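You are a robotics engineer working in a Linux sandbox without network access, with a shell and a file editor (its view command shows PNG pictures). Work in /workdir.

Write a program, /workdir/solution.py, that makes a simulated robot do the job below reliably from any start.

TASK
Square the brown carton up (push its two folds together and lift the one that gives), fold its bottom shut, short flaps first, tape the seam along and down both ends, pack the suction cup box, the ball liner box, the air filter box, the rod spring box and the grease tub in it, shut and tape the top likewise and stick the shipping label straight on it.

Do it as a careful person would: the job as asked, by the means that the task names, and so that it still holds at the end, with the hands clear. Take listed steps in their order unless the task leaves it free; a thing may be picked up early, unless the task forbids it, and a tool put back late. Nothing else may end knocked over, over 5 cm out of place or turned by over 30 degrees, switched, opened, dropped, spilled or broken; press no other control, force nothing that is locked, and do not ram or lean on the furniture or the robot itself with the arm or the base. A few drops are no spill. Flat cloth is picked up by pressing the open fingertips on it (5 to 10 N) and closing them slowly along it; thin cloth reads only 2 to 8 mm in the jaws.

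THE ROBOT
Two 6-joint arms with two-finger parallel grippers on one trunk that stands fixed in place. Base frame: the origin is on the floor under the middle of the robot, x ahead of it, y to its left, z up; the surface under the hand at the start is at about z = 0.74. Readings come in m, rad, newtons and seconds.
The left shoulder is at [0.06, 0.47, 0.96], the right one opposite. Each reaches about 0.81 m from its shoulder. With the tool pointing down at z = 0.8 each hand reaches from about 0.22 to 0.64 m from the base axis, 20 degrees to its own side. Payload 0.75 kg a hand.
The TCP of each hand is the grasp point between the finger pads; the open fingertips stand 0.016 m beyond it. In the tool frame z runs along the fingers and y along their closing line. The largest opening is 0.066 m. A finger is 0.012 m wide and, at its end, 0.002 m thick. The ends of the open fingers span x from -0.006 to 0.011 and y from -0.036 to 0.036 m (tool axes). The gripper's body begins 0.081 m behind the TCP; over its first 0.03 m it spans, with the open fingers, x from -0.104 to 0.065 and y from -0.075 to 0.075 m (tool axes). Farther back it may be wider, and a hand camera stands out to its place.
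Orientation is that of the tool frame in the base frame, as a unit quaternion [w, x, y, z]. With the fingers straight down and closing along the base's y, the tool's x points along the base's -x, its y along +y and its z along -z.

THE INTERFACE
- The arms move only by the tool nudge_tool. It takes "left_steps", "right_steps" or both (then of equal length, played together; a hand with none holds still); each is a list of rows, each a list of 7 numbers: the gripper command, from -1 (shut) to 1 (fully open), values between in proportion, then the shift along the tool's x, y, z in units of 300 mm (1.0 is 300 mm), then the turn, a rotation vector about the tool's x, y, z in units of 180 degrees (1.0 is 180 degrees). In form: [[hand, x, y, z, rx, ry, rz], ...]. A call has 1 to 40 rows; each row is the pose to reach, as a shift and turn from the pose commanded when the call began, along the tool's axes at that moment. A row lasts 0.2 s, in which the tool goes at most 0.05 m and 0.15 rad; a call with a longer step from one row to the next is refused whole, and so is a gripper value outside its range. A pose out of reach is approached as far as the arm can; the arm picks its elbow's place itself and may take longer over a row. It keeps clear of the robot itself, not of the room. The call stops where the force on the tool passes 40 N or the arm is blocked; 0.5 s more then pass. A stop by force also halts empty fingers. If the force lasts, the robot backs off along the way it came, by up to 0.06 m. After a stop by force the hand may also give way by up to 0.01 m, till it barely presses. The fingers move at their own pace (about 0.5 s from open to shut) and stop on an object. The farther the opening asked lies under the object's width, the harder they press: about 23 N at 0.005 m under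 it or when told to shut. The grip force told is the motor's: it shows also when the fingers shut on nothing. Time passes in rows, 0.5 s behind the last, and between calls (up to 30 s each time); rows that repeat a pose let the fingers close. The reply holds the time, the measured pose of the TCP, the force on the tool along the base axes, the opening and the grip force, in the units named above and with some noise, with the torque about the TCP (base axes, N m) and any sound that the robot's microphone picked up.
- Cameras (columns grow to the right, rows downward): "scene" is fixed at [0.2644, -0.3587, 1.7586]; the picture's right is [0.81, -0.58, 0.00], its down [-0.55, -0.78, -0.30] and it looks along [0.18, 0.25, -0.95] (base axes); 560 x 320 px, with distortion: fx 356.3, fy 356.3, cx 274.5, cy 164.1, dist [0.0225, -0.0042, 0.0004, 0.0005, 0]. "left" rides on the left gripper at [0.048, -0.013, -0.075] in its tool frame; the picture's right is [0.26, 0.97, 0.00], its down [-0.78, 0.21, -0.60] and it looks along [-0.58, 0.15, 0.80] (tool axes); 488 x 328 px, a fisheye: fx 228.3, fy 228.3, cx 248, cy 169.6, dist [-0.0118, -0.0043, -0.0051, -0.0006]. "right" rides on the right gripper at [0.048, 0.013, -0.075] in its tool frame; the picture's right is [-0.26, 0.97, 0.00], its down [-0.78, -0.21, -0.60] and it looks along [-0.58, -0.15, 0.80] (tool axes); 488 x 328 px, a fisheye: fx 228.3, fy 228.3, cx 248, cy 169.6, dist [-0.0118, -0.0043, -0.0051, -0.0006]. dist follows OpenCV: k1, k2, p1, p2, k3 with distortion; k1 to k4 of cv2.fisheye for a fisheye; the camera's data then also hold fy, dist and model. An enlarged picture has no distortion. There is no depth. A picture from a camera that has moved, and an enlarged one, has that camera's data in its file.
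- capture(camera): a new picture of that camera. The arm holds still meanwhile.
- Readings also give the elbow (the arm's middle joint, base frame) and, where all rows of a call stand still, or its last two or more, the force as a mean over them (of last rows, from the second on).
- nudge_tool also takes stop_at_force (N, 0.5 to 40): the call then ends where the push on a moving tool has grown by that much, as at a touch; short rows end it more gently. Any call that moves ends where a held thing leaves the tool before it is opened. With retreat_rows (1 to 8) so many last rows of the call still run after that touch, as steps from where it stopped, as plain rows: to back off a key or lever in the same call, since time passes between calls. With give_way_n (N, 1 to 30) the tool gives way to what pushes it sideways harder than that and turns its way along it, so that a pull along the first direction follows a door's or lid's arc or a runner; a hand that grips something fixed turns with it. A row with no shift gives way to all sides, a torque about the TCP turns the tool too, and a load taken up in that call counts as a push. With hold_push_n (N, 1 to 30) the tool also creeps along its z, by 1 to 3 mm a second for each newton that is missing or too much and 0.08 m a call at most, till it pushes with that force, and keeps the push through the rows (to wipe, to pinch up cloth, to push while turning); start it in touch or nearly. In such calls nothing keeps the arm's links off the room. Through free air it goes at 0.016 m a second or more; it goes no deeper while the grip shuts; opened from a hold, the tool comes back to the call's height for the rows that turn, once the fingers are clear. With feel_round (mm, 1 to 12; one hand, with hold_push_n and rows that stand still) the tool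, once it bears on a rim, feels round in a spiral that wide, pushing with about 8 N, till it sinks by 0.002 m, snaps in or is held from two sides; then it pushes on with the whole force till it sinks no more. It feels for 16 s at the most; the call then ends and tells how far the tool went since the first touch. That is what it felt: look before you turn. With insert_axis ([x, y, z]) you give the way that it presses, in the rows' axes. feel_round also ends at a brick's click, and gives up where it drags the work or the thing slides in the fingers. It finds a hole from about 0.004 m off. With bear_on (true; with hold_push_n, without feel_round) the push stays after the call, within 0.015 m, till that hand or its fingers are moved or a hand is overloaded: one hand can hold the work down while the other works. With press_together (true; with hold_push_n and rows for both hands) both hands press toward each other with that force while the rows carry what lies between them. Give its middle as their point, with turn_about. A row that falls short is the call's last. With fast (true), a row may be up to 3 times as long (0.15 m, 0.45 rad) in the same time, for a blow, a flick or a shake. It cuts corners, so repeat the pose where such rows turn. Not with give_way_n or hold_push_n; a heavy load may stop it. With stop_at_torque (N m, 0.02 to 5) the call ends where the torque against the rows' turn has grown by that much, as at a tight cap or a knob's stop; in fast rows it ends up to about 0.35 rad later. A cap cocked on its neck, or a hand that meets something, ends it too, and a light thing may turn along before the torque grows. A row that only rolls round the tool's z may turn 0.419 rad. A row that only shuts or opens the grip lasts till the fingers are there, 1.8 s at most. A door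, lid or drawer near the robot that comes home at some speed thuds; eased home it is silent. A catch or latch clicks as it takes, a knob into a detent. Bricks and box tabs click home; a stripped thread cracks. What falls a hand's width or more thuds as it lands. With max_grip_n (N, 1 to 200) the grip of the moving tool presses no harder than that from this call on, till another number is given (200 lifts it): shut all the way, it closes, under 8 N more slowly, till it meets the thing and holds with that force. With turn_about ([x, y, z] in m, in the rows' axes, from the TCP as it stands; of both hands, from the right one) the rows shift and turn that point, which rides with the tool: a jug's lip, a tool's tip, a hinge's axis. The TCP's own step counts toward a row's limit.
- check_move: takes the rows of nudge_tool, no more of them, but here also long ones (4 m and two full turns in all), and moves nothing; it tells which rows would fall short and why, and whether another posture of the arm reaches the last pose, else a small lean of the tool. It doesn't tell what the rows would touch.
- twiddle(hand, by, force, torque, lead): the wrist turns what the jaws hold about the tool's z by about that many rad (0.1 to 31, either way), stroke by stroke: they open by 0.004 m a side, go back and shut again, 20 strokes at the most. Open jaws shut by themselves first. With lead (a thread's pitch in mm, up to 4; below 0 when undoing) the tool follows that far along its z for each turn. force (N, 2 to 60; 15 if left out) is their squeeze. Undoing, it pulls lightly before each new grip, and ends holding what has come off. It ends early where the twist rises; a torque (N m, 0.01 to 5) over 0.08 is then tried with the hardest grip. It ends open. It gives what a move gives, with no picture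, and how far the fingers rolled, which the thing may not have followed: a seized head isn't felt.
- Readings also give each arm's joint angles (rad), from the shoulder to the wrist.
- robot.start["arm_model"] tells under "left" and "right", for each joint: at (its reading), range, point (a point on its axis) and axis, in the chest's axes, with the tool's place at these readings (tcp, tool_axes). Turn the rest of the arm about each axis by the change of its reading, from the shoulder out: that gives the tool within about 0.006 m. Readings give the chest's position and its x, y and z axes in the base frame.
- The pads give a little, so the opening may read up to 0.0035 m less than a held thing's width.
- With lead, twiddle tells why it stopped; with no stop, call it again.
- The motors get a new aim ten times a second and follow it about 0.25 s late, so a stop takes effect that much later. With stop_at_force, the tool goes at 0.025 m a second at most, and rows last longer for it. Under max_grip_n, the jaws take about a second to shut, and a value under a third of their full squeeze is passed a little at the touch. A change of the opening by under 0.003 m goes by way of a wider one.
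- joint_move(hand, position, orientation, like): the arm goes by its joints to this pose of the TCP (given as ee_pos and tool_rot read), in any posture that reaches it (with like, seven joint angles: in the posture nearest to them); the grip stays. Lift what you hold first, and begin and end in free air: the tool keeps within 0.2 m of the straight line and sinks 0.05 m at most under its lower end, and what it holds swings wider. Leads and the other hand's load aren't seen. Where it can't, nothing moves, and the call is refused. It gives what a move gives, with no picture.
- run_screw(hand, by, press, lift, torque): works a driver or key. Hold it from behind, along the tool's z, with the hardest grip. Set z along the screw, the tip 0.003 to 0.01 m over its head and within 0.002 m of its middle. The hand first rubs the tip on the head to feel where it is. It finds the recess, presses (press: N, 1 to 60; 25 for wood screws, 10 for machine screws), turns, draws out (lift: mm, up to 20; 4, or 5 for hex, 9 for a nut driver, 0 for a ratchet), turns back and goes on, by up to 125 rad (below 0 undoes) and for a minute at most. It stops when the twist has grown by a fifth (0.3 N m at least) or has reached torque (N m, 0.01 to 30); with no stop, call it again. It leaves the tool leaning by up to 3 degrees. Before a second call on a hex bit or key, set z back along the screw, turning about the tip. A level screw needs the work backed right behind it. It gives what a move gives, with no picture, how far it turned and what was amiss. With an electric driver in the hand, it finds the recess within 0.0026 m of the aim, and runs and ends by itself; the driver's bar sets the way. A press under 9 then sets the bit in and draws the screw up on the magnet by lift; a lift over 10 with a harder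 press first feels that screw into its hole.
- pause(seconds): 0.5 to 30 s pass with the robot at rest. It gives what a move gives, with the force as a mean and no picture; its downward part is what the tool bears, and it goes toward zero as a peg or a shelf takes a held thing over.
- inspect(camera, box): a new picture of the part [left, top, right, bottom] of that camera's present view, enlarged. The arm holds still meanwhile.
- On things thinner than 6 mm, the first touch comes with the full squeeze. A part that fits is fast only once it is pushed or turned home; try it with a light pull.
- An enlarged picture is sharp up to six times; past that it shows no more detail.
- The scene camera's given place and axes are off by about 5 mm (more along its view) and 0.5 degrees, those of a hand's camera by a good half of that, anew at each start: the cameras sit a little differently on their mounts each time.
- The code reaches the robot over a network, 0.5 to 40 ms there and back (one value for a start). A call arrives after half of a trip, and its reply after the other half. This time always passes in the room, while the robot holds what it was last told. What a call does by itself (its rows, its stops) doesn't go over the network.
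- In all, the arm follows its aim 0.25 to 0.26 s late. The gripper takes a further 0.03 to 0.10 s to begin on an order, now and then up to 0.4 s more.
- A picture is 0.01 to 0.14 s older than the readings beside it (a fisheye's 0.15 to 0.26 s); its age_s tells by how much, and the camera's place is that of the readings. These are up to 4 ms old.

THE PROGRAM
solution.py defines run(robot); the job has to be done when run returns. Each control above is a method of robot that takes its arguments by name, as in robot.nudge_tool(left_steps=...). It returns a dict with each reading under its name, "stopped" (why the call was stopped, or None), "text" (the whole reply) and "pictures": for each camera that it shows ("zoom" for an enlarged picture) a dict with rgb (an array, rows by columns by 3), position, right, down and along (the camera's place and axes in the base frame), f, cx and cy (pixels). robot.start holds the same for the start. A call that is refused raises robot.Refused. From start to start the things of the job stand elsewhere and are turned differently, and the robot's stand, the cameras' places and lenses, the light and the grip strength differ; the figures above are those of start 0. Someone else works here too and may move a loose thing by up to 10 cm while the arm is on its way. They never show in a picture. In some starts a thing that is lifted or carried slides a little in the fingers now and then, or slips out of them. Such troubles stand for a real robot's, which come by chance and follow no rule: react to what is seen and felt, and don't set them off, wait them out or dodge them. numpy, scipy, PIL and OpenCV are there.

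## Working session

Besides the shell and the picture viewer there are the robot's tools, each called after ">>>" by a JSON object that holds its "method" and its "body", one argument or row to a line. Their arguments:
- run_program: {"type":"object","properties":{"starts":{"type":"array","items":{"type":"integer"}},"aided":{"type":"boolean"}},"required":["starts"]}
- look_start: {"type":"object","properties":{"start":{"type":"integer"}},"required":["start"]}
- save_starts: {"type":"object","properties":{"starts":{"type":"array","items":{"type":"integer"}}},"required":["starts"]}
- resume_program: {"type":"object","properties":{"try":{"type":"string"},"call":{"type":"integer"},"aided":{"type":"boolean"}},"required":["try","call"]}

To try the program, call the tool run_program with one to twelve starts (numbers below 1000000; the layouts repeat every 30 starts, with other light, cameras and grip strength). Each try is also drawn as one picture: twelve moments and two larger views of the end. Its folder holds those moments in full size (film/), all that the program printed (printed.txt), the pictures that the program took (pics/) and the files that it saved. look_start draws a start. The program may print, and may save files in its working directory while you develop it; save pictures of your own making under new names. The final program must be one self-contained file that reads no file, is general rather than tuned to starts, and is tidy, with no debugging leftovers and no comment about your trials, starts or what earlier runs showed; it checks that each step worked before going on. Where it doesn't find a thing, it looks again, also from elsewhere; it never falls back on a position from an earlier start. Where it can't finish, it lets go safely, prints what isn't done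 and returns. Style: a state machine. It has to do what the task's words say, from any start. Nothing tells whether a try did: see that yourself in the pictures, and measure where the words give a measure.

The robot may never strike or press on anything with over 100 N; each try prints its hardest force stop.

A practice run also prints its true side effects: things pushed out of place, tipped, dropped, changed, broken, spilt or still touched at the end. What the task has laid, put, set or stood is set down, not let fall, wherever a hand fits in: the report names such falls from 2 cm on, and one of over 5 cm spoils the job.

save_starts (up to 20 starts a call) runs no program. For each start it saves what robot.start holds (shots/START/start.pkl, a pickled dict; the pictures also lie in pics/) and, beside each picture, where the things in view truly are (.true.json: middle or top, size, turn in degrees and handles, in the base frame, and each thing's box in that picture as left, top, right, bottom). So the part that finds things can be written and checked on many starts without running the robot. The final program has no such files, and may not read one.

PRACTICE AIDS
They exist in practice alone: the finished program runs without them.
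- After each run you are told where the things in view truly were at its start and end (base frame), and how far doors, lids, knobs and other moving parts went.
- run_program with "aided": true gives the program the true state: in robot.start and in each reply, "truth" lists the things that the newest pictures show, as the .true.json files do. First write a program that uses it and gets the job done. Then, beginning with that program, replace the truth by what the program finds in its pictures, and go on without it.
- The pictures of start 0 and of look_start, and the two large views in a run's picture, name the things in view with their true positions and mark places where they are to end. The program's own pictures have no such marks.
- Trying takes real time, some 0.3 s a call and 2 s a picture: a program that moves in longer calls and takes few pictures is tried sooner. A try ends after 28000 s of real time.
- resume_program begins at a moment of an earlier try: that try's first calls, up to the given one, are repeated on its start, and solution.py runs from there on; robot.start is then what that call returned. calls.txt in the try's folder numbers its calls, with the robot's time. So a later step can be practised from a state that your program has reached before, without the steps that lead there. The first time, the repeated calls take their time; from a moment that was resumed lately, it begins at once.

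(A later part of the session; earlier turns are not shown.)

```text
truly, at the start (base frame, m): brown carton middle [0.402, -0.097, 0.742], turned -67.0 degrees; suction cup box middle [0.324, 0.144, 0.76], turned -89.0 degrees; brown carton inside top [0.36, -0.114, 0.823], turned -67.0 degrees; ball liner box middle [0.359, 0.225, 0.755], turned -86.0 degrees; air filter box middle [0.477, 0.103, 0.76], turned -88.0 degrees; rod spring box middle [0.501, 0.246, 0.754], turned 110.0 degrees; grease tub middle [0.566, 0.128, 0.759], turned -72.0 degrees; shipping label middle [0.653, 0.133, 0.815], turned -86.0 degrees; brown carton left bottom flap middle [0.307, -0.098, 0.748], turned to 0.0 degrees (shut 90.0, open 0.0); brown carton front bottom flap middle [0.317, -0.132, 0.742], turned to 0.0 degrees (shut 90.0, open 0.0); brown carton left wall middle [0.388, -0.064, 0.748], turned to 2.0 degrees (shut 90.0, open 0.0); folded teal t-shirt middle [0.436, 0.41, 0.791], turned -90.0 degrees; folded teal t-shirt middle [0.437, 0.405, 0.771], turned -89.0 degrees; brown carton back bottom flap middle [0.379, -0.28, 0.751], turned to 0.0 degrees (shut 90.0, open 0.0); folded teal t-shirt middle [0.435, 0.412, 0.75], turned -91.0 degrees; brown carton left top flap middle [0.468, -0.03, 0.748], turned to 0.0 degrees (shut 90.0, open 0.0)
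truly, at the end (base frame, m): brown carton middle [0.469, -0.085, 0.793], turned -41.0 degrees; brown carton inside top [0.415, -0.147, 0.748], turned -41.0 degrees; ball liner box middle [0.393, -0.083, 0.762], turned -131.0 degrees; air filter box middle [0.4, -0.182, 0.765], turned 49.0 degrees; rod spring box middle [0.349, -0.126, 0.761], turned -133.0 degrees; grease tub middle [0.448, -0.129, 0.763], turned -20.0 degrees; shipping label middle [0.653, 0.133, 0.815], turned -86.0 degrees; folded teal t-shirt middle [0.436, 0.41, 0.791], turned -90.0 degrees; folded teal t-shirt middle [0.437, 0.405, 0.771], turned -89.0 degrees; brown carton back top flap middle [0.359, -0.221, 0.882], turned to -15.6 degrees (shut 90.0, open 0.0); folded teal t-shirt middle [0.435, 0.412, 0.75], turned -91.0 degrees; brown carton right top flap middle [0.475, -0.2, 0.845], turned to 81.7 degrees (shut 90.0, open 0.0); brown carton back wall middle [0.367, -0.213, 0.792], turned to 92.2 degrees (shut 90.0, open 0.0); red tape gun middle [0.548, -0.422, 0.769], turned 25.0 degrees; brown carton right wall middle [0.506, -0.225, 0.793], turned to 87.8 degrees (shut 90.0, open 0.0); brown carton front top flap middle [0.455, -0.101, 0.878], turned to 31.3 degrees (shut 90.0, open 0.0)
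truly, parts that move: brown carton left bottom flap turns from 90 (shut) to 0 (open) degrees: 0 at the start, 0 to 126.4 on the way, 89.7 at the end; brown carton front bottom flap turns from 90 (shut) to 0 (open) degrees: 0 at the start, -1.2 to 90.3 on the way, 89.9 at the end; brown carton left wall turns from 90 (shut) to 0 (open) degrees: 2 at the start, 2 to 135 on the way, 87.8 at the end; brown carton back bottom flap turns from 90 (shut) to 0 (open) degrees: 0 at the start, -0.5 to 90.3 on the way, 89.9 at the end; brown carton left top flap turns from 90 (shut) to 0 (open) degrees: 0 at the start, 0 to 125.9 on the way, 88.2 at the end; brown carton front top flap turns from 90 (shut) to 0 (open) degrees: 0 at the start, -116.3 to 80.5 on the way, 31.3 at the end; brown carton back wall turns from 90 (shut) to 0 (open) degrees: 178 at the start, 45 to 178 on the way, 92.2 at the end; brown carton back top flap turns from 90 (shut) to 0 (open) degrees: 0 at the start, -132.3 to 19.9 on the way, -15.6 at the end

start 11: the program ran to its end; ended at 1159 s after 711 calls; force stops 0; side effects: none; picture: runs/072_start11/film.png
truly, at the start (base frame, m): brown carton middle [0.462, -0.096, 0.742], turned -83.0 degrees; suction cup box middle [0.518, 0.223, 0.76], turned 119.0 degrees; brown carton inside top [0.417, -0.101, 0.823], turned -83.0 degrees; ball liner box middle [0.344, 0.128, 0.755], turned -90.0 degrees; air filter box middle [0.436, 0.097, 0.76], turned 114.0 degrees; rod spring box middle [0.415, 0.212, 0.754], turned 137.0 degrees; grease tub middle [0.545, 0.112, 0.759], turned -22.0 degrees; shipping label middle [0.67, 0.118, 0.815], turned -70.0 degrees; folded teal t-shirt middle [0.436, 0.41, 0.791], turned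 -90.0 degrees; brown carton left bottom flap middle [0.371, -0.071, 0.748], turned to 0.0 degrees (shut 90.0, open 0.0); folded teal t-shirt middle [0.437, 0.405, 0.771], turned -89.0 degrees; brown carton front bottom flap middle [0.371, -0.107, 0.742], turned to 0.0 degrees (shut 90.0, open 0.0); folded teal t-shirt middle [0.435, 0.412, 0.75], turned -91.0 degrees; brown carton left wall middle [0.458, -0.061, 0.748], turned to 2.0 degrees (shut 90.0, open 0.0); brown carton back bottom flap middle [0.39, -0.265, 0.751], turned to 0.0 degrees (shut 90.0, open 0.0); brown carton back wall middle [0.481, -0.254, 0.751], turned to 178.0 degrees (shut 90.0, open 0.0)
truly, at the end (base frame, m): brown carton middle [0.471, -0.071, 0.792], turned -33.0 degrees; brown carton inside top [0.427, -0.14, 0.748], turned -33.0 degrees; grease tub middle [0.451, -0.119, 0.762], turned 95.0 degrees; shipping label middle [0.458, -0.111, 0.845], turned -122.0 degrees; folded teal t-shirt middle [0.436, 0.41, 0.791], turned -90.0 degrees; folded teal t-shirt middle [0.437, 0.405, 0.771], turned -89.0 degrees; folded teal t-shirt middle [0.435, 0.412, 0.75], turned -91.0 degrees; brown carton back top flap middle [0.405, -0.175, 0.843], turned to 90.0 degrees (shut 90.0, open 0.0); red tape gun middle [0.527, -0.449, 0.769], turned 26.0 degrees; brown carton back wall middle [0.383, -0.209, 0.792], turned to 90.4 degrees (shut 90.0, open 0.0); brown carton right top flap middle [0.491, -0.182, 0.839], turned to 90.0 degrees (shut 90.0, open 0.0); brown carton right wall middle [0.525, -0.204, 0.792], turned to 89.6 degrees (shut 90.0, open 0.0); brown carton left top flap middle [0.363, -0.098, 0.839], turned to 90.0 degrees (shut 90.0, open 0.0); brown carton front top flap middle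 [0.449, -0.105, 0.843], turned to 90.3 degrees (shut 90.0, open 0.0)
truly, parts that move: brown carton left bottom flap turns from 90 (shut) to 0 (open) degrees: 0 at the start, 0 to 126.4 on the way, 89.7 at the end; brown carton front bottom flap turns from 90 (shut) to 0 (open) degrees: 0 at the start, -1 to 90.3 on the way, 90 at the end; brown carton left wall turns from 90 (shut) to 0 (open) degrees: 2 at the start, 2 to 135 on the way, 89.6 at the end; brown carton back bottom flap turns from 90 (shut) to 0 (open) degrees: 0 at the start, 0 to 90.3 on the way, 90 at the end; brown carton back wall turns from 90 (shut) to 0 (open) degrees: 178 at the start, 45 to 178 on the way, 90.4 at the end; brown carton left top flap turns from 90 (shut) to 0 (open) degrees: 0 at the start, 0 to 125.9 on the way, 90 at the end; brown carton front top flap turns from 90 (shut) to 0 (open) degrees: 0 at the start, -114.9 to 90.3 on the way, 90.3 at the end; brown carton back top flap turns from 90 (shut) to 0 (open) degrees: 0 at the start, -132.7 to 90.3 on the way, 90 at the end

start 16: the program ran to its end; ended at 1152 s after 692 calls; force stops 0; side effects: none; picture: runs/072_start16/film.png
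truly, at the start (base frame, m): suction cup box middle [0.341, 0.056, 0.76], turned -8.0 degrees; brown carton inside top [0.451, -0.116, 0.823], turned -124.0 degrees; ball liner box middle [0.523, 0.191, 0.755], turned -67.0 degrees; air filter box middle [0.422, 0.101, 0.76], turned 81.0 degrees; rod spring box middle [0.405, 0.203, 0.754], turned -95.0 degrees; grease tub middle [0.308, -0.03, 0.759], turned 161.0 degrees; shipping label middle [0.641, 0.153, 0.815], turned -92.0 degrees; brown carton back bottom flap middle [0.322, -0.222, 0.751], turned to 0.0 degrees (shut 90.0, open 0.0); brown carton front bottom flap middle [0.412, -0.089, 0.742], turned to 0.0 degrees (shut 90.0, open 0.0); brown carton left bottom flap middle [0.435, -0.063, 0.748], turned to 0.0 degrees (shut 90.0, open 0.0); brown carton back wall middle [0.398, -0.273, 0.751], turned to 178.0 degrees (shut 90.0, open 0.0); brown carton left wall middle [0.507, -0.111, 0.748], turned to 2.0 degrees (shut 90.0, open 0.0); brown carton back top flap middle [0.474, -0.324, 0.751], turned to 0.0 degrees (shut 90.0, open 0.0); folded teal t-shirt middle [0.436, 0.41, 0.791], turned -90.0 degrees; brown carton front top flap middle [0.563, -0.192, 0.742], turned to 0.0 degrees (shut 90.0, open 0.0); brown carton left top flap middle [0.58, -0.16, 0.748], turned to 0.0 degrees (shut 90.0, open 0.0)
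truly, at the end (base frame, m): brown carton middle [0.472, -0.077, 0.792], turned -35.0 degrees; rod spring box middle [0.356, -0.133, 0.761], turned 55.0 degrees; shipping label middle [0.459, -0.115, 0.845], turned -124.0 degrees; folded teal t-shirt middle [0.436, 0.41, 0.791], turned -90.0 degrees; folded teal t-shirt middle [0.437, 0.405, 0.771], turned -89.0 degrees; folded teal t-shirt middle [0.435, 0.412, 0.75], turned -91.0 degrees; brown carton back top flap middle [0.407, -0.182, 0.843], turned to 90.0 degrees (shut 90.0, open 0.0); red tape gun middle [0.51, -0.455, 0.769], turned 8.0 degrees; brown carton back wall middle [0.384, -0.215, 0.792], turned to 92.1 degrees (shut 90.0, open 0.0); brown carton right top flap middle [0.49, -0.191, 0.839], turned to 90.0 degrees (shut 90.0, open 0.0); brown carton right wall middle [0.524, -0.213, 0.792], turned to 87.9 degrees (shut 90.0, open 0.0); brown carton left top flap middle [0.366, -0.102, 0.839], turned to 90.0 degrees (shut 90.0, open 0.0); brown carton front top flap middle [0.449, -0.111, 0.843], turned to 90.3 degrees (shut 90.0, open 0.0)
truly, parts that move: brown carton back bottom flap turns from 90 (shut) to 0 (open) degrees: 0 at the start, -0.2 to 90.3 on the way, 90 at the end; brown carton front bottom flap turns from 90 (shut) to 0 (open) degrees: 0 at the start, -1.2 to 90.3 on the way, 90 at the end; brown carton left bottom flap turns from 90 (shut) to 0 (open) degrees: 0 at the start, 0 to 126.8 on the way, 89.7 at the end; brown carton back wall turns from 90 (shut) to 0 (open) degrees: 178 at the start, 45 to 178 on the way, 92.1 at the end; brown carton left wall turns from 90 (shut) to 0 (open) degrees: 2 at the start, 2 to 135 on the way, 87.9 at the end; brown carton back top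 flap turns from 90 (shut) to 0 (open) degrees: 0 at the start, -130.3 to 90.3 on the way, 90 at the end; brown carton front top flap turns from 90 (shut) to 0 (open) degrees: 0 at the start, -116.2 to 90.3 on the way, 90.3 at the end; brown carton left top flap turns from 90 (shut) to 0 (open) degrees: 0 at the start, -0.3 to 125.7 on the way, 90 at the end

start 19: the program ran to its end; ended at 1158 s after 706 calls; force stops 0; side effects: none; picture: runs/072_start19/film.png
truly, at the start (base frame, m): suction cup box middle [0.318, 0.249, 0.76], turned -1.0 degrees; brown carton inside top [0.365, -0.095, 0.823], turned -90.0 degrees; ball liner box middle [0.5, 0.234, 0.755], turned -23.0 degrees; air filter box middle [0.351, 0.154, 0.76], turned 169.0 degrees; rod spring box middle [0.48, 0.072, 0.754], turned -13.0 degrees; grease tub middle [0.478, 0.145, 0.759], turned -90.0 degrees; shipping label middle [0.59, 0.14, 0.815], turned -90.0 degrees; brown carton left wall middle [0.41, -0.06, 0.748], turned to 2.0 degrees (shut 90.0, open 0.0); brown carton front bottom flap middle [0.319, -0.095, 0.742], turned to 0.0 degrees (shut 90.0, open 0.0); brown carton back wall middle [0.41, -0.255, 0.751], turned to 178.0 degrees (shut 90.0, open 0.0); brown carton left bottom flap middle [0.323, -0.06, 0.748], turned to 0.0 degrees (shut 90.0, open 0.0); brown carton back bottom flap middle [0.319, -0.255, 0.751], turned to 0.0 degrees (shut 90.0, open 0.0); brown carton front top flap middle [0.501, -0.095, 0.742], turned to 0.0 degrees (shut 90.0, open 0.0); brown carton left top flap middle [0.497, -0.06, 0.748], turned to 0.0 degrees (shut 90.0, open 0.0); brown carton back top flap middle [0.501, -0.255, 0.751], turned to 0.0 degrees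 (shut 90.0, open 0.0); folded teal t-shirt middle [0.386, 0.41, 0.791], turned -90.0 degrees
truly, at the end (base frame, m): brown carton middle [0.477, -0.067, 0.792], turned -32.0 degrees; grease tub middle [0.463, -0.118, 0.762], turned 28.0 degrees; shipping label middle [0.463, -0.112, 0.845], turned -123.0 degrees; folded teal t-shirt middle [0.386, 0.41, 0.791], turned -90.0 degrees; folded teal t-shirt middle [0.387, 0.405, 0.771], turned -89.0 degrees; folded teal t-shirt middle [0.385, 0.412, 0.75], turned -91.0 degrees; red tape gun middle [0.452, -0.486, 0.769], turned 13.0 degrees; brown carton back top flap middle [0.417, -0.174, 0.843], turned to 89.9 degrees (shut 90.0, open 0.0); brown carton back wall middle [0.395, -0.208, 0.792], turned to 92.3 degrees (shut 90.0, open 0.0); brown carton right top flap middle [0.5, -0.18, 0.839], turned to 90.0 degrees (shut 90.0, open 0.0); brown carton left top flap middle [0.372, -0.096, 0.839], turned to 90.0 degrees (shut 90.0, open 0.0); brown carton right wall middle [0.535, -0.2, 0.792], turned to 87.7 degrees (shut 90.0, open 0.0); grey cloth tray middle [0.645, 0.42, 0.752], turned -90.0 degrees; brown carton front top flap middle [0.455, -0.101, 0.843], turned to 90.3 degrees (shut 90.0, open 0.0)
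truly, parts that move: brown carton left wall turns from 90 (shut) to 0 (open) degrees: 2 at the start, 2 to 135 on the way, 87.7 at the end; brown carton front bottom flap turns from 90 (shut) to 0 (open) degrees: 0 at the start, -1.3 to 90.3 on the way, 90 at the end; brown carton back wall turns from 90 (shut) to 0 (open) degrees: 178 at the start, 45 to 178 on the way, 92.3 at the end; brown carton left bottom flap turns from 90 (shut) to 0 (open) degrees: 0 at the start, 0 to 126.2 on the way, 89.7 at the end; brown carton back bottom flap turns from 90 (shut) to 0 (open) degrees: 0 at the start, 0 to 90.3 on the way, 90 at the end; brown carton front top flap turns from 90 (shut) to 0 (open) degrees: 0 at the start, -115.3 to 90.3 on the way, 90.3 at the end; brown carton left top flap turns from 90 (shut) to 0 (open) degrees: 0 at the start, 0 to 125.8 on the way, 90 at the end; brown carton back top flap turns from 90 (shut) to 0 (open) degrees: 0 at the start, -132.5 to 90.3 on the way, 89.9 at the end

start 23: the program ran to its end; ended at 1183 s after 703 calls; force stops 0; side effects: none; picture: runs/072_start23/film.png
truly, at the start (base frame, m): brown carton middle [0.407, -0.186, 0.742], turned -62.0 degrees; suction cup box middle [0.508, 0.06, 0.76], turned -179.0 degrees; brown carton inside top [0.367, -0.207, 0.823], turned -62.0 degrees; ball liner box middle [0.386, 0.187, 0.755], turned 102.0 degrees; air filter box middle [0.488, 0.158, 0.76], turned -67.0 degrees; rod spring box middle [0.415, 0.045, 0.754], turned 23.0 degrees; grease tub middle [0.295, 0.087, 0.759], turned -67.0 degrees; shipping label middle [0.622, 0.056, 0.815], turned -66.0 degrees; folded teal t-shirt middle [0.386, 0.36, 0.791], turned -90.0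 degrees; brown carton left bottom flap middle [0.313, -0.196, 0.748], turned to 0.0 degrees (shut 90.0, open 0.0); folded teal t-shirt middle [0.387, 0.355, 0.771], turned -89.0 degrees; brown carton left wall middle [0.39, -0.155, 0.748], turned to 2.0 degrees (shut 90.0, open 0.0); brown carton front bottom flap middle [0.326, -0.229, 0.742], turned to 0.0 degrees (shut 90.0, open 0.0); folded teal t-shirt middle [0.385, 0.362, 0.75], turned -91.0 degrees; brown carton left top flap middle [0.467, -0.114, 0.748], turned to 0.0 degrees (shut 90.0, open 0.0); brown carton front top flap middle [0.487, -0.143, 0.742], turned to 0.0 degrees (shut 90.0, open 0.0)
truly, at the end (base frame, m): brown carton middle [0.48, -0.072, 0.792], turned -32.0 degrees; rod spring box middle [0.36, -0.133, 0.761], turned 57.0 degrees; grease tub middle [0.464, -0.122, 0.762], turned 20.0 degrees; shipping label middle [0.472, -0.113, 0.845], turned -121.0 degrees; folded teal t-shirt middle [0.386, 0.36, 0.791], turned -90.0 degrees; folded teal t-shirt middle [0.387, 0.355, 0.771], turned -89.0 degrees; folded teal t-shirt middle [0.385, 0.362, 0.75], turned -91.0 degrees; brown carton back top flap middle [0.42, -0.179, 0.843], turned to 89.9 degrees (shut 90.0, open 0.0); brown carton back wall middle [0.398, -0.213, 0.792], turned to 92.4 degrees (shut 90.0, open 0.0); red tape gun middle [0.527, -0.558, 0.769], turned 19.0 degrees; brown carton right top flap middle [0.503, -0.185, 0.839], turned to 90.0 degrees (shut 90.0, open 0.0); brown carton left top flap middle [0.375, -0.101, 0.839], turned to 90.0 degrees (shut 90.0, open 0.0); brown carton right wall middle [0.538, -0.205, 0.792], turned to 87.6 degrees (shut 90.0, open 0.0); grey cloth tray middle [0.645, 0.37, 0.752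], turned -90.0 degrees; brown carton front top flap middle [0.458, -0.106, 0.843], turned to 90.3 degrees (shut 90.0, open 0.0)
truly, parts that move: brown carton left bottom flap turns from 90 (shut) to 0 (open) degrees: 0 at the start, 0 to 126.3 on the way, 89.7 at the end; brown carton left wall turns from 90 (shut) to 0 (open) degrees: 2 at the start, 2 to 135 on the way, 87.6 at the end; brown carton front bottom flap turns from 90 (shut) to 0 (open) degrees: 0 at the start, -1.4 to 90.3 on the way, 90 at the end; brown carton left top flap turns from 90 (shut) to 0 (open) degrees: 0 at the start, 0 to 125.6 on the way, 90 at the end; brown carton front top flap turns from 90 (shut) to 0 (open) degrees: 0 at the start, -113.3 to 90.3 on the way, 90.3 at the end; brown carton back bottom flap turns from 90 (shut) to 0 (open) degrees: 0 at the start, -0.5 to 90.3 on the way, 90 at the end; brown carton back wall turns from 90 (shut) to 0 (open) degrees: 178 at the start, 45 to 178 on the way, 92.4 at the end; brown carton back top flap turns from 90 (shut) to 0 (open) degrees: 0 at the start, -134.7 to 90.3 on the way, 89.9 at the end

start 1: the program ran to its end; ended at 1150 s after 686 calls; force stops 0; side effects: none; picture: runs/072_start1/film.png
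truly, at the start (base frame, m): brown carton middle [0.326, -0.138, 0.742], turned -73.0 degrees; suction cup box middle [0.342, 0.079, 0.76], turned -104.0 degrees; brown carton inside top [0.283, -0.151, 0.823], turned -73.0 degrees; ball liner box middle [0.371, 0.169, 0.755], turned 50.0 degrees; air filter box middle [0.447, 0.057, 0.76], turned 29.0 degrees; rod spring box middle [0.538, 0.034, 0.754], turned -8.0 degrees; grease tub middle [0.512, 0.147, 0.759], turned 83.0 degrees; shipping label middle [0.642, 0.089, 0.815], turned -65.0 degrees; brown carton back wall middle [0.372, -0.291, 0.751], turned to 178.0 degrees (shut 90.0, open 0.0); brown carton left top flap middle [0.399, -0.079, 0.748], turned to 0.0 degrees (shut 90.0, open 0.0); brown carton back top flap middle [0.459, -0.264, 0.751], turned to 0.0 degrees (shut 90.0, open 0.0); brown carton left wall middle [0.316, -0.104, 0.748], turned to 2.0 degrees (shut 90.0, open 0.0); brown carton back bottom flap middle [0.284, -0.317, 0.751], turned to 0.0 degrees (shut 90.0, open 0.0); brown carton front top flap middle [0.413, -0.111, 0.742], turned to 0.0 degrees (shut 90.0, open 0.0); brown carton front bottom flap middle [0.238, -0.164, 0.742], turned to 0.0 degrees (shut 90.0, open 0.0); brown carton left bottom flap middle [0.232, -0.129, 0.748], turned to 0.0 degrees (shut 90.0, open 0.0)
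truly, at the end (base frame, m): brown carton middle [0.479, -0.068, 0.792], turned -33.0 degrees; brown carton inside top [0.435, -0.136, 0.748], turned -33.0 degrees; grease tub middle [0.461, -0.12, 0.762], turned 169.0 degrees; shipping label middle [0.467, -0.108, 0.845], turned -120.0 degrees; folded teal t-shirt middle [0.386, 0.36, 0.791], turned -90.0 degrees; folded teal t-shirt middle [0.387, 0.355, 0.771], turned -89.0 degrees; folded teal t-shirt middle [0.385, 0.362, 0.75], turned -91.0 degrees; brown carton back top flap middle [0.418, -0.175, 0.843], turned to 89.7 degrees (shut 90.0, open 0.0); red tape gun middle [0.517, -0.526, 0.769], turned 0.0 degrees; brown carton back wall middle [0.396, -0.209, 0.792], turned to 92.4 degrees (shut 90.0, open 0.0); brown carton right top flap middle [0.501, -0.181, 0.839], turned to 90.0 degrees (shut 90.0, open 0.0); brown carton right wall middle [0.536, -0.202, 0.792], turned to 87.6 degrees (shut 90.0, open 0.0); brown carton left top flap middle [0.375, -0.096, 0.839], turned to 90.0 degrees (shut 90.0, open 0.0); grey cloth tray middle [0.645, 0.37, 0.752], turned -90.0 degrees; brown carton front top flap middle [0.457, -0.102, 0.843], turned to 90.3 degrees (shut 90.0, open 0.0)
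truly, parts that move: brown carton back wall turns from 90 (shut) to 0 (open) degrees: 178 at the start, 45 to 178 on the way, 92.4 at the end; brown carton left top flap turns from 90 (shut) to 0 (open) degrees: 0 at the start, 0 to 125.7 on the way, 90 at the end; brown carton back top flap turns from 90 (shut) to 0 (open) degrees: 0 at the start, -133.7 to 90.3 on the way, 89.7 at the end; brown carton left wall turns from 90 (shut) to 0 (open) degrees: 2 at the start, 2 to 135 on the way, 87.6 at the end; brown carton back bottom flap turns from 90 (shut) to 0 (open) degrees: 0 at the start, -1.3 to 90.3 on the way, 90 at the end; brown carton front top flap turns from 90 (shut) to 0 (open) degrees: 0 at the start, -115.1 to 90.3 on the way, 90.3 at the end; brown carton front bottom flap turns from 90 (shut) to 0 (open) degrees: 0 at the start, -0.6 to 90.3 on the way, 90 at the end; brown carton left bottom flap turns from 90 (shut) to 0 (open) degrees: 0 at the start, 0 to 126.3 on the way, 89.7 at the end

start 7: the program ran to its end; ended at 534 s after 320 calls; force stops 0; side effects: none; picture: runs/072_start7/film.png
truly, at the start (base frame, m): suction cup box middle [0.505, 0.197, 0.76], turned -147.0 degrees; brown carton inside top [0.363, -0.093, 0.823], turned -92.0 degrees; ball liner box middle [0.339, 0.103, 0.755], turned -165.0 degrees; air filter box middle [0.552, 0.057, 0.76], turned -50.0 degrees; rod spring box middle [0.412, 0.207, 0.754], turned -143.0 degrees; grease tub middle [0.42, 0.067, 0.759], turned 85.0 degrees; shipping label middle [0.621, 0.199, 0.815], turned -95.0 degrees; brown carton front bottom flap middle [0.316, -0.091, 0.742], turned to 0.0 degrees (shut 90.0, open 0.0); brown carton left bottom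 flap middle [0.322, -0.056, 0.748], turned to 0.0 degrees (shut 90.0, open 0.0); brown carton back bottom flap middle [0.31, -0.25, 0.751], turned to 0.0 degrees (shut 90.0, open 0.0); brown carton left wall middle [0.409, -0.059, 0.748], turned to 2.0 degrees (shut 90.0, open 0.0); brown carton back wall middle [0.401, -0.254, 0.751], turned to 178.0 degrees (shut 90.0, open 0.0); brown carton left top flap middle [0.497, -0.063, 0.748], turned to 0.0 degrees (shut 90.0, open 0.0); brown carton front top flap middle [0.499, -0.098, 0.742], turned to 0.0 degrees (shut 90.0, open 0.0); brown carton back top flap middle [0.492, -0.258, 0.751], turned to 0.0 degrees (shut 90.0, open 0.0); folded teal t-shirt middle [0.436, 0.41, 0.791], turned -90.0 degrees
truly, at the end (base frame, m): brown carton middle [0.392, -0.248, 0.871], turned -25.0 degrees; suction cup box middle [0.505, 0.197, 0.76], turned -147.0 degrees; brown carton inside top [0.428, -0.175, 0.916], turned -25.0 degrees; ball liner box middle [0.339, 0.103, 0.755], turned -165.0 degrees; air filter box middle [0.552, 0.057, 0.76], turned -50.0 degrees; rod spring box middle [0.412, 0.207, 0.754], turned -143.0 degrees; grease tub middle [0.327, 0.224, 0.759], turned 85.0 degrees; shipping label middle [0.621, 0.199, 0.815], turned -95.0 degrees; folded teal t-shirt middle [0.436, 0.41, 0.791], turned -90.0 degrees; folded teal t-shirt middle [0.437, 0.405, 0.771], turned -89.0 degrees; brown carton front bottom flap middle [0.41, -0.212, 0.922], turned to 89.7 degrees (shut 90.0, open 0.0); folded teal t-shirt middle [0.435, 0.412, 0.75], turned -91.0 degrees; brown carton right bottom flap middle [0.5, -0.207, 0.918], turned to 89.8 degrees (shut 90.0, open 0.0); red tape gun middle [0.46, -0.483, 0.769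], turned 12.0 degrees; brown carton left bottom flap middle [0.361, -0.145, 0.918], turned to 89.8 degrees (shut 90.0, open 0.0); brown carton front top flap middle [0.392, -0.249, 0.78], turned to -0.8 degrees (shut 90.0, open 0.0)
truly, parts that move: brown carton front bottom flap turns from 90 (shut) to 0 (open) degrees: 0 at the start, -1.4 to 90.3 on the way, 89.7 at the end; brown carton left bottom flap turns from 90 (shut) to 0 (open) degrees: 0 at the start, 0 to 126.4 on the way, 89.8 at the end; brown carton back bottom flap turns from 90 (shut) to 0 (open) degrees: 0 at the start, 0 to 90.3 on the way, 90.1 at the end; brown carton left wall turns from 90 (shut) to 0 (open) degrees: 2 at the start, 2 to 135 on the way, 87.7 at the end; brown carton back wall turns from 90 (shut) to 0 (open) degrees: 178 at the start, 45 to 178 on the way, 92.3 at the end; brown carton left top flap turns from 90 (shut) to 0 (open) degrees: 0 at the start, 0 to 0 on the way, -0 at the end; brown carton front top flap turns from 90 (shut) to 0 (open) degrees: 0 at the start, -0.8 to 2.6 on the way, -0.8 at the end; brown carton back top flap turns from 90 (shut) to 0 (open) degrees: 0 at the start, 0 to 3 on the way, 0.3 at the end

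start 15: the program ran to its end; ended at 227 s after 173 calls; force stops 0; side effects: none; picture: runs/072_start15/film.png
truly, at the start (base frame, m): brown carton middle [0.379, -0.14, 0.742], turned -103.0 degrees; suction cup box middle [0.514, 0.105, 0.76], turned -34.0 degrees; brown carton inside top [0.336, -0.131, 0.823], turned -103.0 degrees; ball liner box middle [0.289, 0.162, 0.755], turned 69.0 degrees; air filter box middle [0.311, 0.046, 0.76], turned 98.0 degrees; rod spring box middle [0.408, 0.178, 0.754], turned -12.0 degrees; grease tub middle [0.4, 0.063, 0.759], turned 117.0 degrees; shipping label middle [0.622, 0.131, 0.815], turned -75.0 degrees; folded teal t-shirt middle [0.386, 0.36, 0.791], turned -90.0 degrees; folded teal t-shirt middle [0.387, 0.355, 0.771], turned -89.0 degrees; folded teal t-shirt middle [0.385, 0.362, 0.75], turned -91.0 degrees; brown carton left bottom flap middle [0.302, -0.087, 0.748], turned to 0.0 degrees (shut 90.0, open 0.0); brown carton front bottom flap middle [0.29, -0.121, 0.742], turned to 0.0 degrees (shut 90.0, open 0.0); brown carton left wall middle [0.387, -0.106, 0.748], turned to 2.0 degrees (shut 90.0, open 0.0); brown carton back bottom flap middle [0.255, -0.277, 0.751], turned to 0.0 degrees (shut 90.0, open 0.0); brown carton back wall middle [0.345, -0.297, 0.751], turned to 178.0 degrees (shut 90.0, open 0.0)
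truly, at the end (base frame, m): brown carton middle [0.311, -0.198, 0.742], turned -92.0 degrees; suction cup box middle [0.514, 0.105, 0.76], turned -34.0 degrees; brown carton inside top [0.267, -0.196, 0.823], turned -92.0 degrees; ball liner box middle [0.289, 0.162, 0.755], turned 69.0 degrees; air filter box middle [0.311, 0.046, 0.76], turned 98.0 degrees; rod spring box middle [0.408, 0.178, 0.754], turned -12.0 degrees; grease tub middle [0.4, 0.063, 0.759], turned 117.0 degrees; shipping label middle [0.622, 0.131, 0.815], turned -75.0 degrees; folded teal t-shirt middle [0.386, 0.36, 0.791], turned -90.0 degrees; folded teal t-shirt middle [0.387, 0.355, 0.771], turned -89.0 degrees; folded teal t-shirt middle [0.385, 0.362, 0.75], turned -91.0 degrees; brown carton back wall middle [0.305, -0.358, 0.751], turned to 178.0 degrees (shut 90.0, open 0.0); red tape gun middle [0.447, -0.52, 0.769], turned 5.0 degrees; brown carton back top flap middle [0.396, -0.361, 0.751], turned to 0.1 degrees (shut 90.0, open 0.0); brown carton back bottom flap middle [0.214, -0.354, 0.751], turned to 0.1 degrees (shut 90.0, open 0.0); brown carton front top flap middle [0.403, -0.201, 0.742], turned to 0.1 degrees (shut 90.0, open 0.0)
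truly, parts that move: brown carton left bottom flap turns from 90 (shut) to 0 (open) degrees: 0 at the start, 0 to 0 on the way, 0 at the end; brown carton front bottom flap turns from 90 (shut) to 0 (open) degrees: 0 at the start, 0 to 0.1 on the way, 0.1 at the end; brown carton left wall turns from 90 (shut) to 0 (open) degrees: 2 at the start, 2 to 10.6 on the way, 2 at the end; brown carton back bottom flap turns from 90 (shut) to 0 (open) degrees: 0 at the start, 0 to 4.8 on the way, 0.1 at the end; brown carton back wall turns from 90 (shut) to 0 (open) degrees: 178 at the start, 169.4 to 178 on the way, 178 at the end; brown carton left top flap turns from 90 (shut) to 0 (open) degrees: 0 at the start, 0 to 0 on the way, 0 at the end; brown carton front top flap turns from 90 (shut) to 0 (open) degrees: 0 at the start, 0 to 0.1 on the way, 0.1 at the end; brown carton back top flap turns from 90 (shut) to 0 (open) degrees: 0 at the start, 0 to 0.1 on the way, 0.1 at the end

start 20: the program ran to its end; ended at 1127 s after 675 calls; force stops 0; side effects: none; picture: runs/072_start20/film.png
truly, at the start (base frame, m): brown carton middle [0.5, -0.062, 0.742], turned -85.0 degrees; suction cup box middle [0.326, 0.127, 0.76], turned -59.0 degrees; brown carton inside top [0.455, -0.066, 0.823], turned -85.0 degrees; ball liner box middle [0.339, 0.22, 0.755], turned -80.0 degrees; air filter box middle [0.412, 0.142, 0.76], turned -91.0 degrees; rod spring box middle [0.548, 0.234, 0.754], turned -176.0 degrees; grease tub middle [0.535, 0.111, 0.759], turned -139.0 degrees; shipping label middle [0.638, 0.138, 0.815], turned -97.0 degrees; brown carton front bottom flap middle [0.409, -0.07, 0.742], turned to 0.0 degrees (shut 90.0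, open 0.0); brown carton left bottom flap middle [0.41, -0.034, 0.748], turned to 0.0 degrees (shut 90.0, open 0.0); brown carton back bottom flap middle [0.423, -0.229, 0.751], turned to 0.0 degrees (shut 90.0, open 0.0); brown carton left wall middle [0.497, -0.027, 0.748], turned to 2.0 degrees (shut 90.0, open 0.0); folded teal t-shirt middle [0.436, 0.41, 0.791], turned -90.0 degrees; brown carton back wall middle [0.514, -0.221, 0.751], turned to 178.0 degrees (shut 90.0, open 0.0); folded teal t-shirt middle [0.437, 0.405, 0.771], turned -89.0 degrees; folded teal t-shirt middle [0.435, 0.412, 0.75], turned -91.0 degrees
truly, at the end (base frame, m): brown carton middle [0.481, -0.067, 0.792], turned -32.0 degrees; brown carton inside top [0.437, -0.137, 0.748], turned -32.0 degrees; grease tub middle [0.461, -0.115, 0.762], turned 127.0 degrees; shipping label middle [0.469, -0.108, 0.845], turned -122.0 degrees; folded teal t-shirt middle [0.436, 0.41, 0.791], turned -90.0 degrees; folded teal t-shirt middle [0.437, 0.405, 0.771], turned -89.0 degrees; folded teal t-shirt middle [0.435, 0.412, 0.75], turned -91.0 degrees; brown carton back top flap middle [0.42, -0.174, 0.843], turned to 89.8 degrees (shut 90.0, open 0.0); brown carton back wall middle [0.398, -0.209, 0.792], turned to 91.8 degrees (shut 90.0, open 0.0); red tape gun middle [0.538, -0.439, 0.769], turned 11.0 degrees; brown carton right top flap middle [0.503, -0.179, 0.839], turned to 90.0 degrees (shut 90.0, open 0.0); brown carton left top flap middle [0.375, -0.097, 0.839], turned to 90.0 degrees (shut 90.0, open 0.0); brown carton right wall middle [0.539, -0.2, 0.792], turned to 88.2 degrees (shut 90.0, open 0.0); brown carton front top flap middle [0.459, -0.102, 0.843], turned to 90.3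 degrees (shut 90.0, open 0.0)
truly, parts that move: brown carton front bottom flap turns from 90 (shut) to 0 (open) degrees: 0 at the start, -1.4 to 90.3 on the way, 90 at the end; brown carton left bottom flap turns from 90 (shut) to 0 (open) degrees: 0 at the start, 0 to 126.6 on the way, 89.7 at the end; brown carton back bottom flap turns from 90 (shut) to 0 (open) degrees: 0 at the start, -1.5 to 90.3 on the way, 90 at the end; brown carton left wall turns from 90 (shut) to 0 (open) degrees: 2 at the start, 2 to 135 on the way, 88.2 at the end; brown carton back wall turns from 90 (shut) to 0 (open) degrees: 178 at the start, 45 to 178 on the way, 91.8 at the end; brown carton left top flap turns from 90 (shut) to 0 (open) degrees: 0 at the start, 0 to 125.9 on the way, 90 at the end; brown carton front top flap turns from 90 (shut) to 0 (open) degrees: 0 at the start, -113.7 to 90.3 on the way, 90.3 at the end; brown carton back top flap turns from 90 (shut) to 0 (open) degrees: 0 at the start, -134.1 to 90.3 on the way, 89.8 at the end
```

```bash
cd /workdir; for d in runs/072_start*; do echo "--- $d"; grep -v "^  \|^==" $d/out.txt | cut -c1-170; grep "ROLL" $d/out.txt | tr '\n' ' '; echo; done
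```

```text
--- runs/072_start0
take_gun: the tape gun has been moved
tape: the seam is out of reach
The carton is packed, taped and labelled.
TRUE (array([ 0.411, -0.152,  0.748]), 135.0, 'bt90 rt90 bw92 rw88')
  ROLL rrrrrrrrrrrrrrrrrrs 18   ROLL rrrrrrrrrrrrrs 13 
--- runs/072_start1
The carton is packed, taped and labelled.
TRUE (array([ 0.435, -0.136,  0.748]), 147.0, 'bt90 bw92 rt90 rw88')
  ROLL rrrrrrrrrrrrrrrrrrs 18   ROLL rrrrrrrrrrrrrrrrrs 17 
--- runs/072_start11
pack: the air filter box has been moved
pack: the air filter box is not in the right hand
The carton is packed, taped and labelled.
TRUE (array([ 0.427, -0.14 ,  0.748]), 147.0, 'bt90 bw90 rt90 rw90 lt90')
  ROLL rrrrrrrrrrrrrrs 14   ROLL rrrrrrrrrrrrrrrrs 16 
--- runs/072_start15
stand_up: the opened carton is not to be seen
stand_up: the opened carton is not to be seen
stand_up: the opened carton is not to be seen
Not done: the job stopped at "stand_up" on the carton's bottom.
TRUE (array([ 0.267, -0.196,  0.823]), 88.0, 'bw178 bt0 bb0 ft0')

--- runs/072_start16
pack: stopped in row 2 (left hand): the held thing left the tool; the commanded pose is now the measured one
The carton is packed, taped and labelled.
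TRUE (array([ 0.426, -0.145,  0.748]), 145.0, 'bt90 bw92 rt90 rw88')
  ROLL rrrrrrrrrrrrrrrrs 16   ROLL rrrrrrrrrrrrrrrrrrsrs 18 
--- runs/072_start19
pack: the rod spring box has been moved
The carton is packed, taped and labelled.
TRUE (array([ 0.433, -0.136,  0.748]), 148.0, 'bt90 bw92 rt90 lt90')
  ROLL rrrrrrrrrrrrrrrrrrs 18   ROLL rrrrrrrrrrrrrrrrrsrs 17 
--- runs/072_start20
The carton is packed, taped and labelled.
TRUE (array([ 0.437, -0.137,  0.748]), 148.0, 'bt90 bw92 rt90 lt90')
  ROLL rrrrrrrrrrrrrrrrs 16   ROLL rrrrrrrrrrrrrrrrrs 17 
--- runs/072_start23
The carton is packed, taped and labelled.
TRUE (array([ 0.436, -0.141,  0.748]), 148.0, 'bt90 bw92 rt90 lt90')
  ROLL rrrrrrrrrrrrrrrrrs 17   ROLL rrrrrrrrrrrrrrrrrrs 18 
--- runs/072_start5
pack: the air filter box is not to be seen
pack: the air filter box is not to be seen
pack: the air filter box is not to be seen
Not done: the job stopped at "pack" on the carton's top.
TRUE (array([ 0.411, -0.155,  0.748]), 126.0, 'bt-69 rt-0 bw92 rw88')
  ROLL rrrrrrrrrrrrrrrrrs 17 
--- runs/072_start6
pack: the grease tub is still out of reach
pack: the right hand cannot reach [0.4   0.097 0.776]
pack: the right hand cannot reach [0.4   0.097 0.776]
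Not done: the job stopped at "pack" on the carton's top.
TRUE (array([ 0.404, -0.156,  0.748]), 126.0, 'bt-68 rt0 bw92 rw88')
  ROLL rrrrrrrrrrrrrrrs 15 
--- runs/072_start7
tape: the seam is out of reach
hold_flaps: the work is out of the left hand's reach
hold_flaps: the work is out of the left hand's reach
hold_flaps: the work is out of the left hand's reach
Not done: the job stopped at "hold_flaps" on the carton's bottom.
TRUE (array([ 0.428, -0.175,  0.916]), 155.0, 'fb90 rb90 lb90 ft-1')
  ROLL rrrrrrrrrrrrs 12 
--- runs/072_start8
pack: the grease tub has been moved
fold_left: left hand out of reach, approached as far as the arm can: row 6 (row 6: the arm would meet the robot's body; short by 0.007 m and 0.0 rad)
letting go: left hand out of reach, approached as far as the arm can: row 1 (row 1: the arm would meet the robot's body; short by 0.015 m and 0.017 rad)
fold_left: left hand out of reach, approached as far as the arm can: row 6 (row 6: the arm would meet the robot's body; short by 0.009 m and 0.0 rad)
letting go: left hand out of reach, approached as far as the arm can: row 1 (row 1: the arm would meet the robot's body; short by 0.014 m and 0.017 rad)
fold_left: left hand out of reach, approached as far as the arm can: row 6 (row 6: the arm would meet the robot's body; short by 0.011 m and 0.0 rad)
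letting go: left hand out of reach, approached as far as the arm can: row 1 (row 1: the arm would meet the robot's body; short by 0.014 m and 0.017 rad)
Not done: the job stopped at "fold_left" on the carton's top.
TRUE (array([ 0.415, -0.147,  0.748]), 139.0, 'bt-16 rt82 bw92 rw88')
  ROLL rrrrrrrrrrrrrrrs 15 
```

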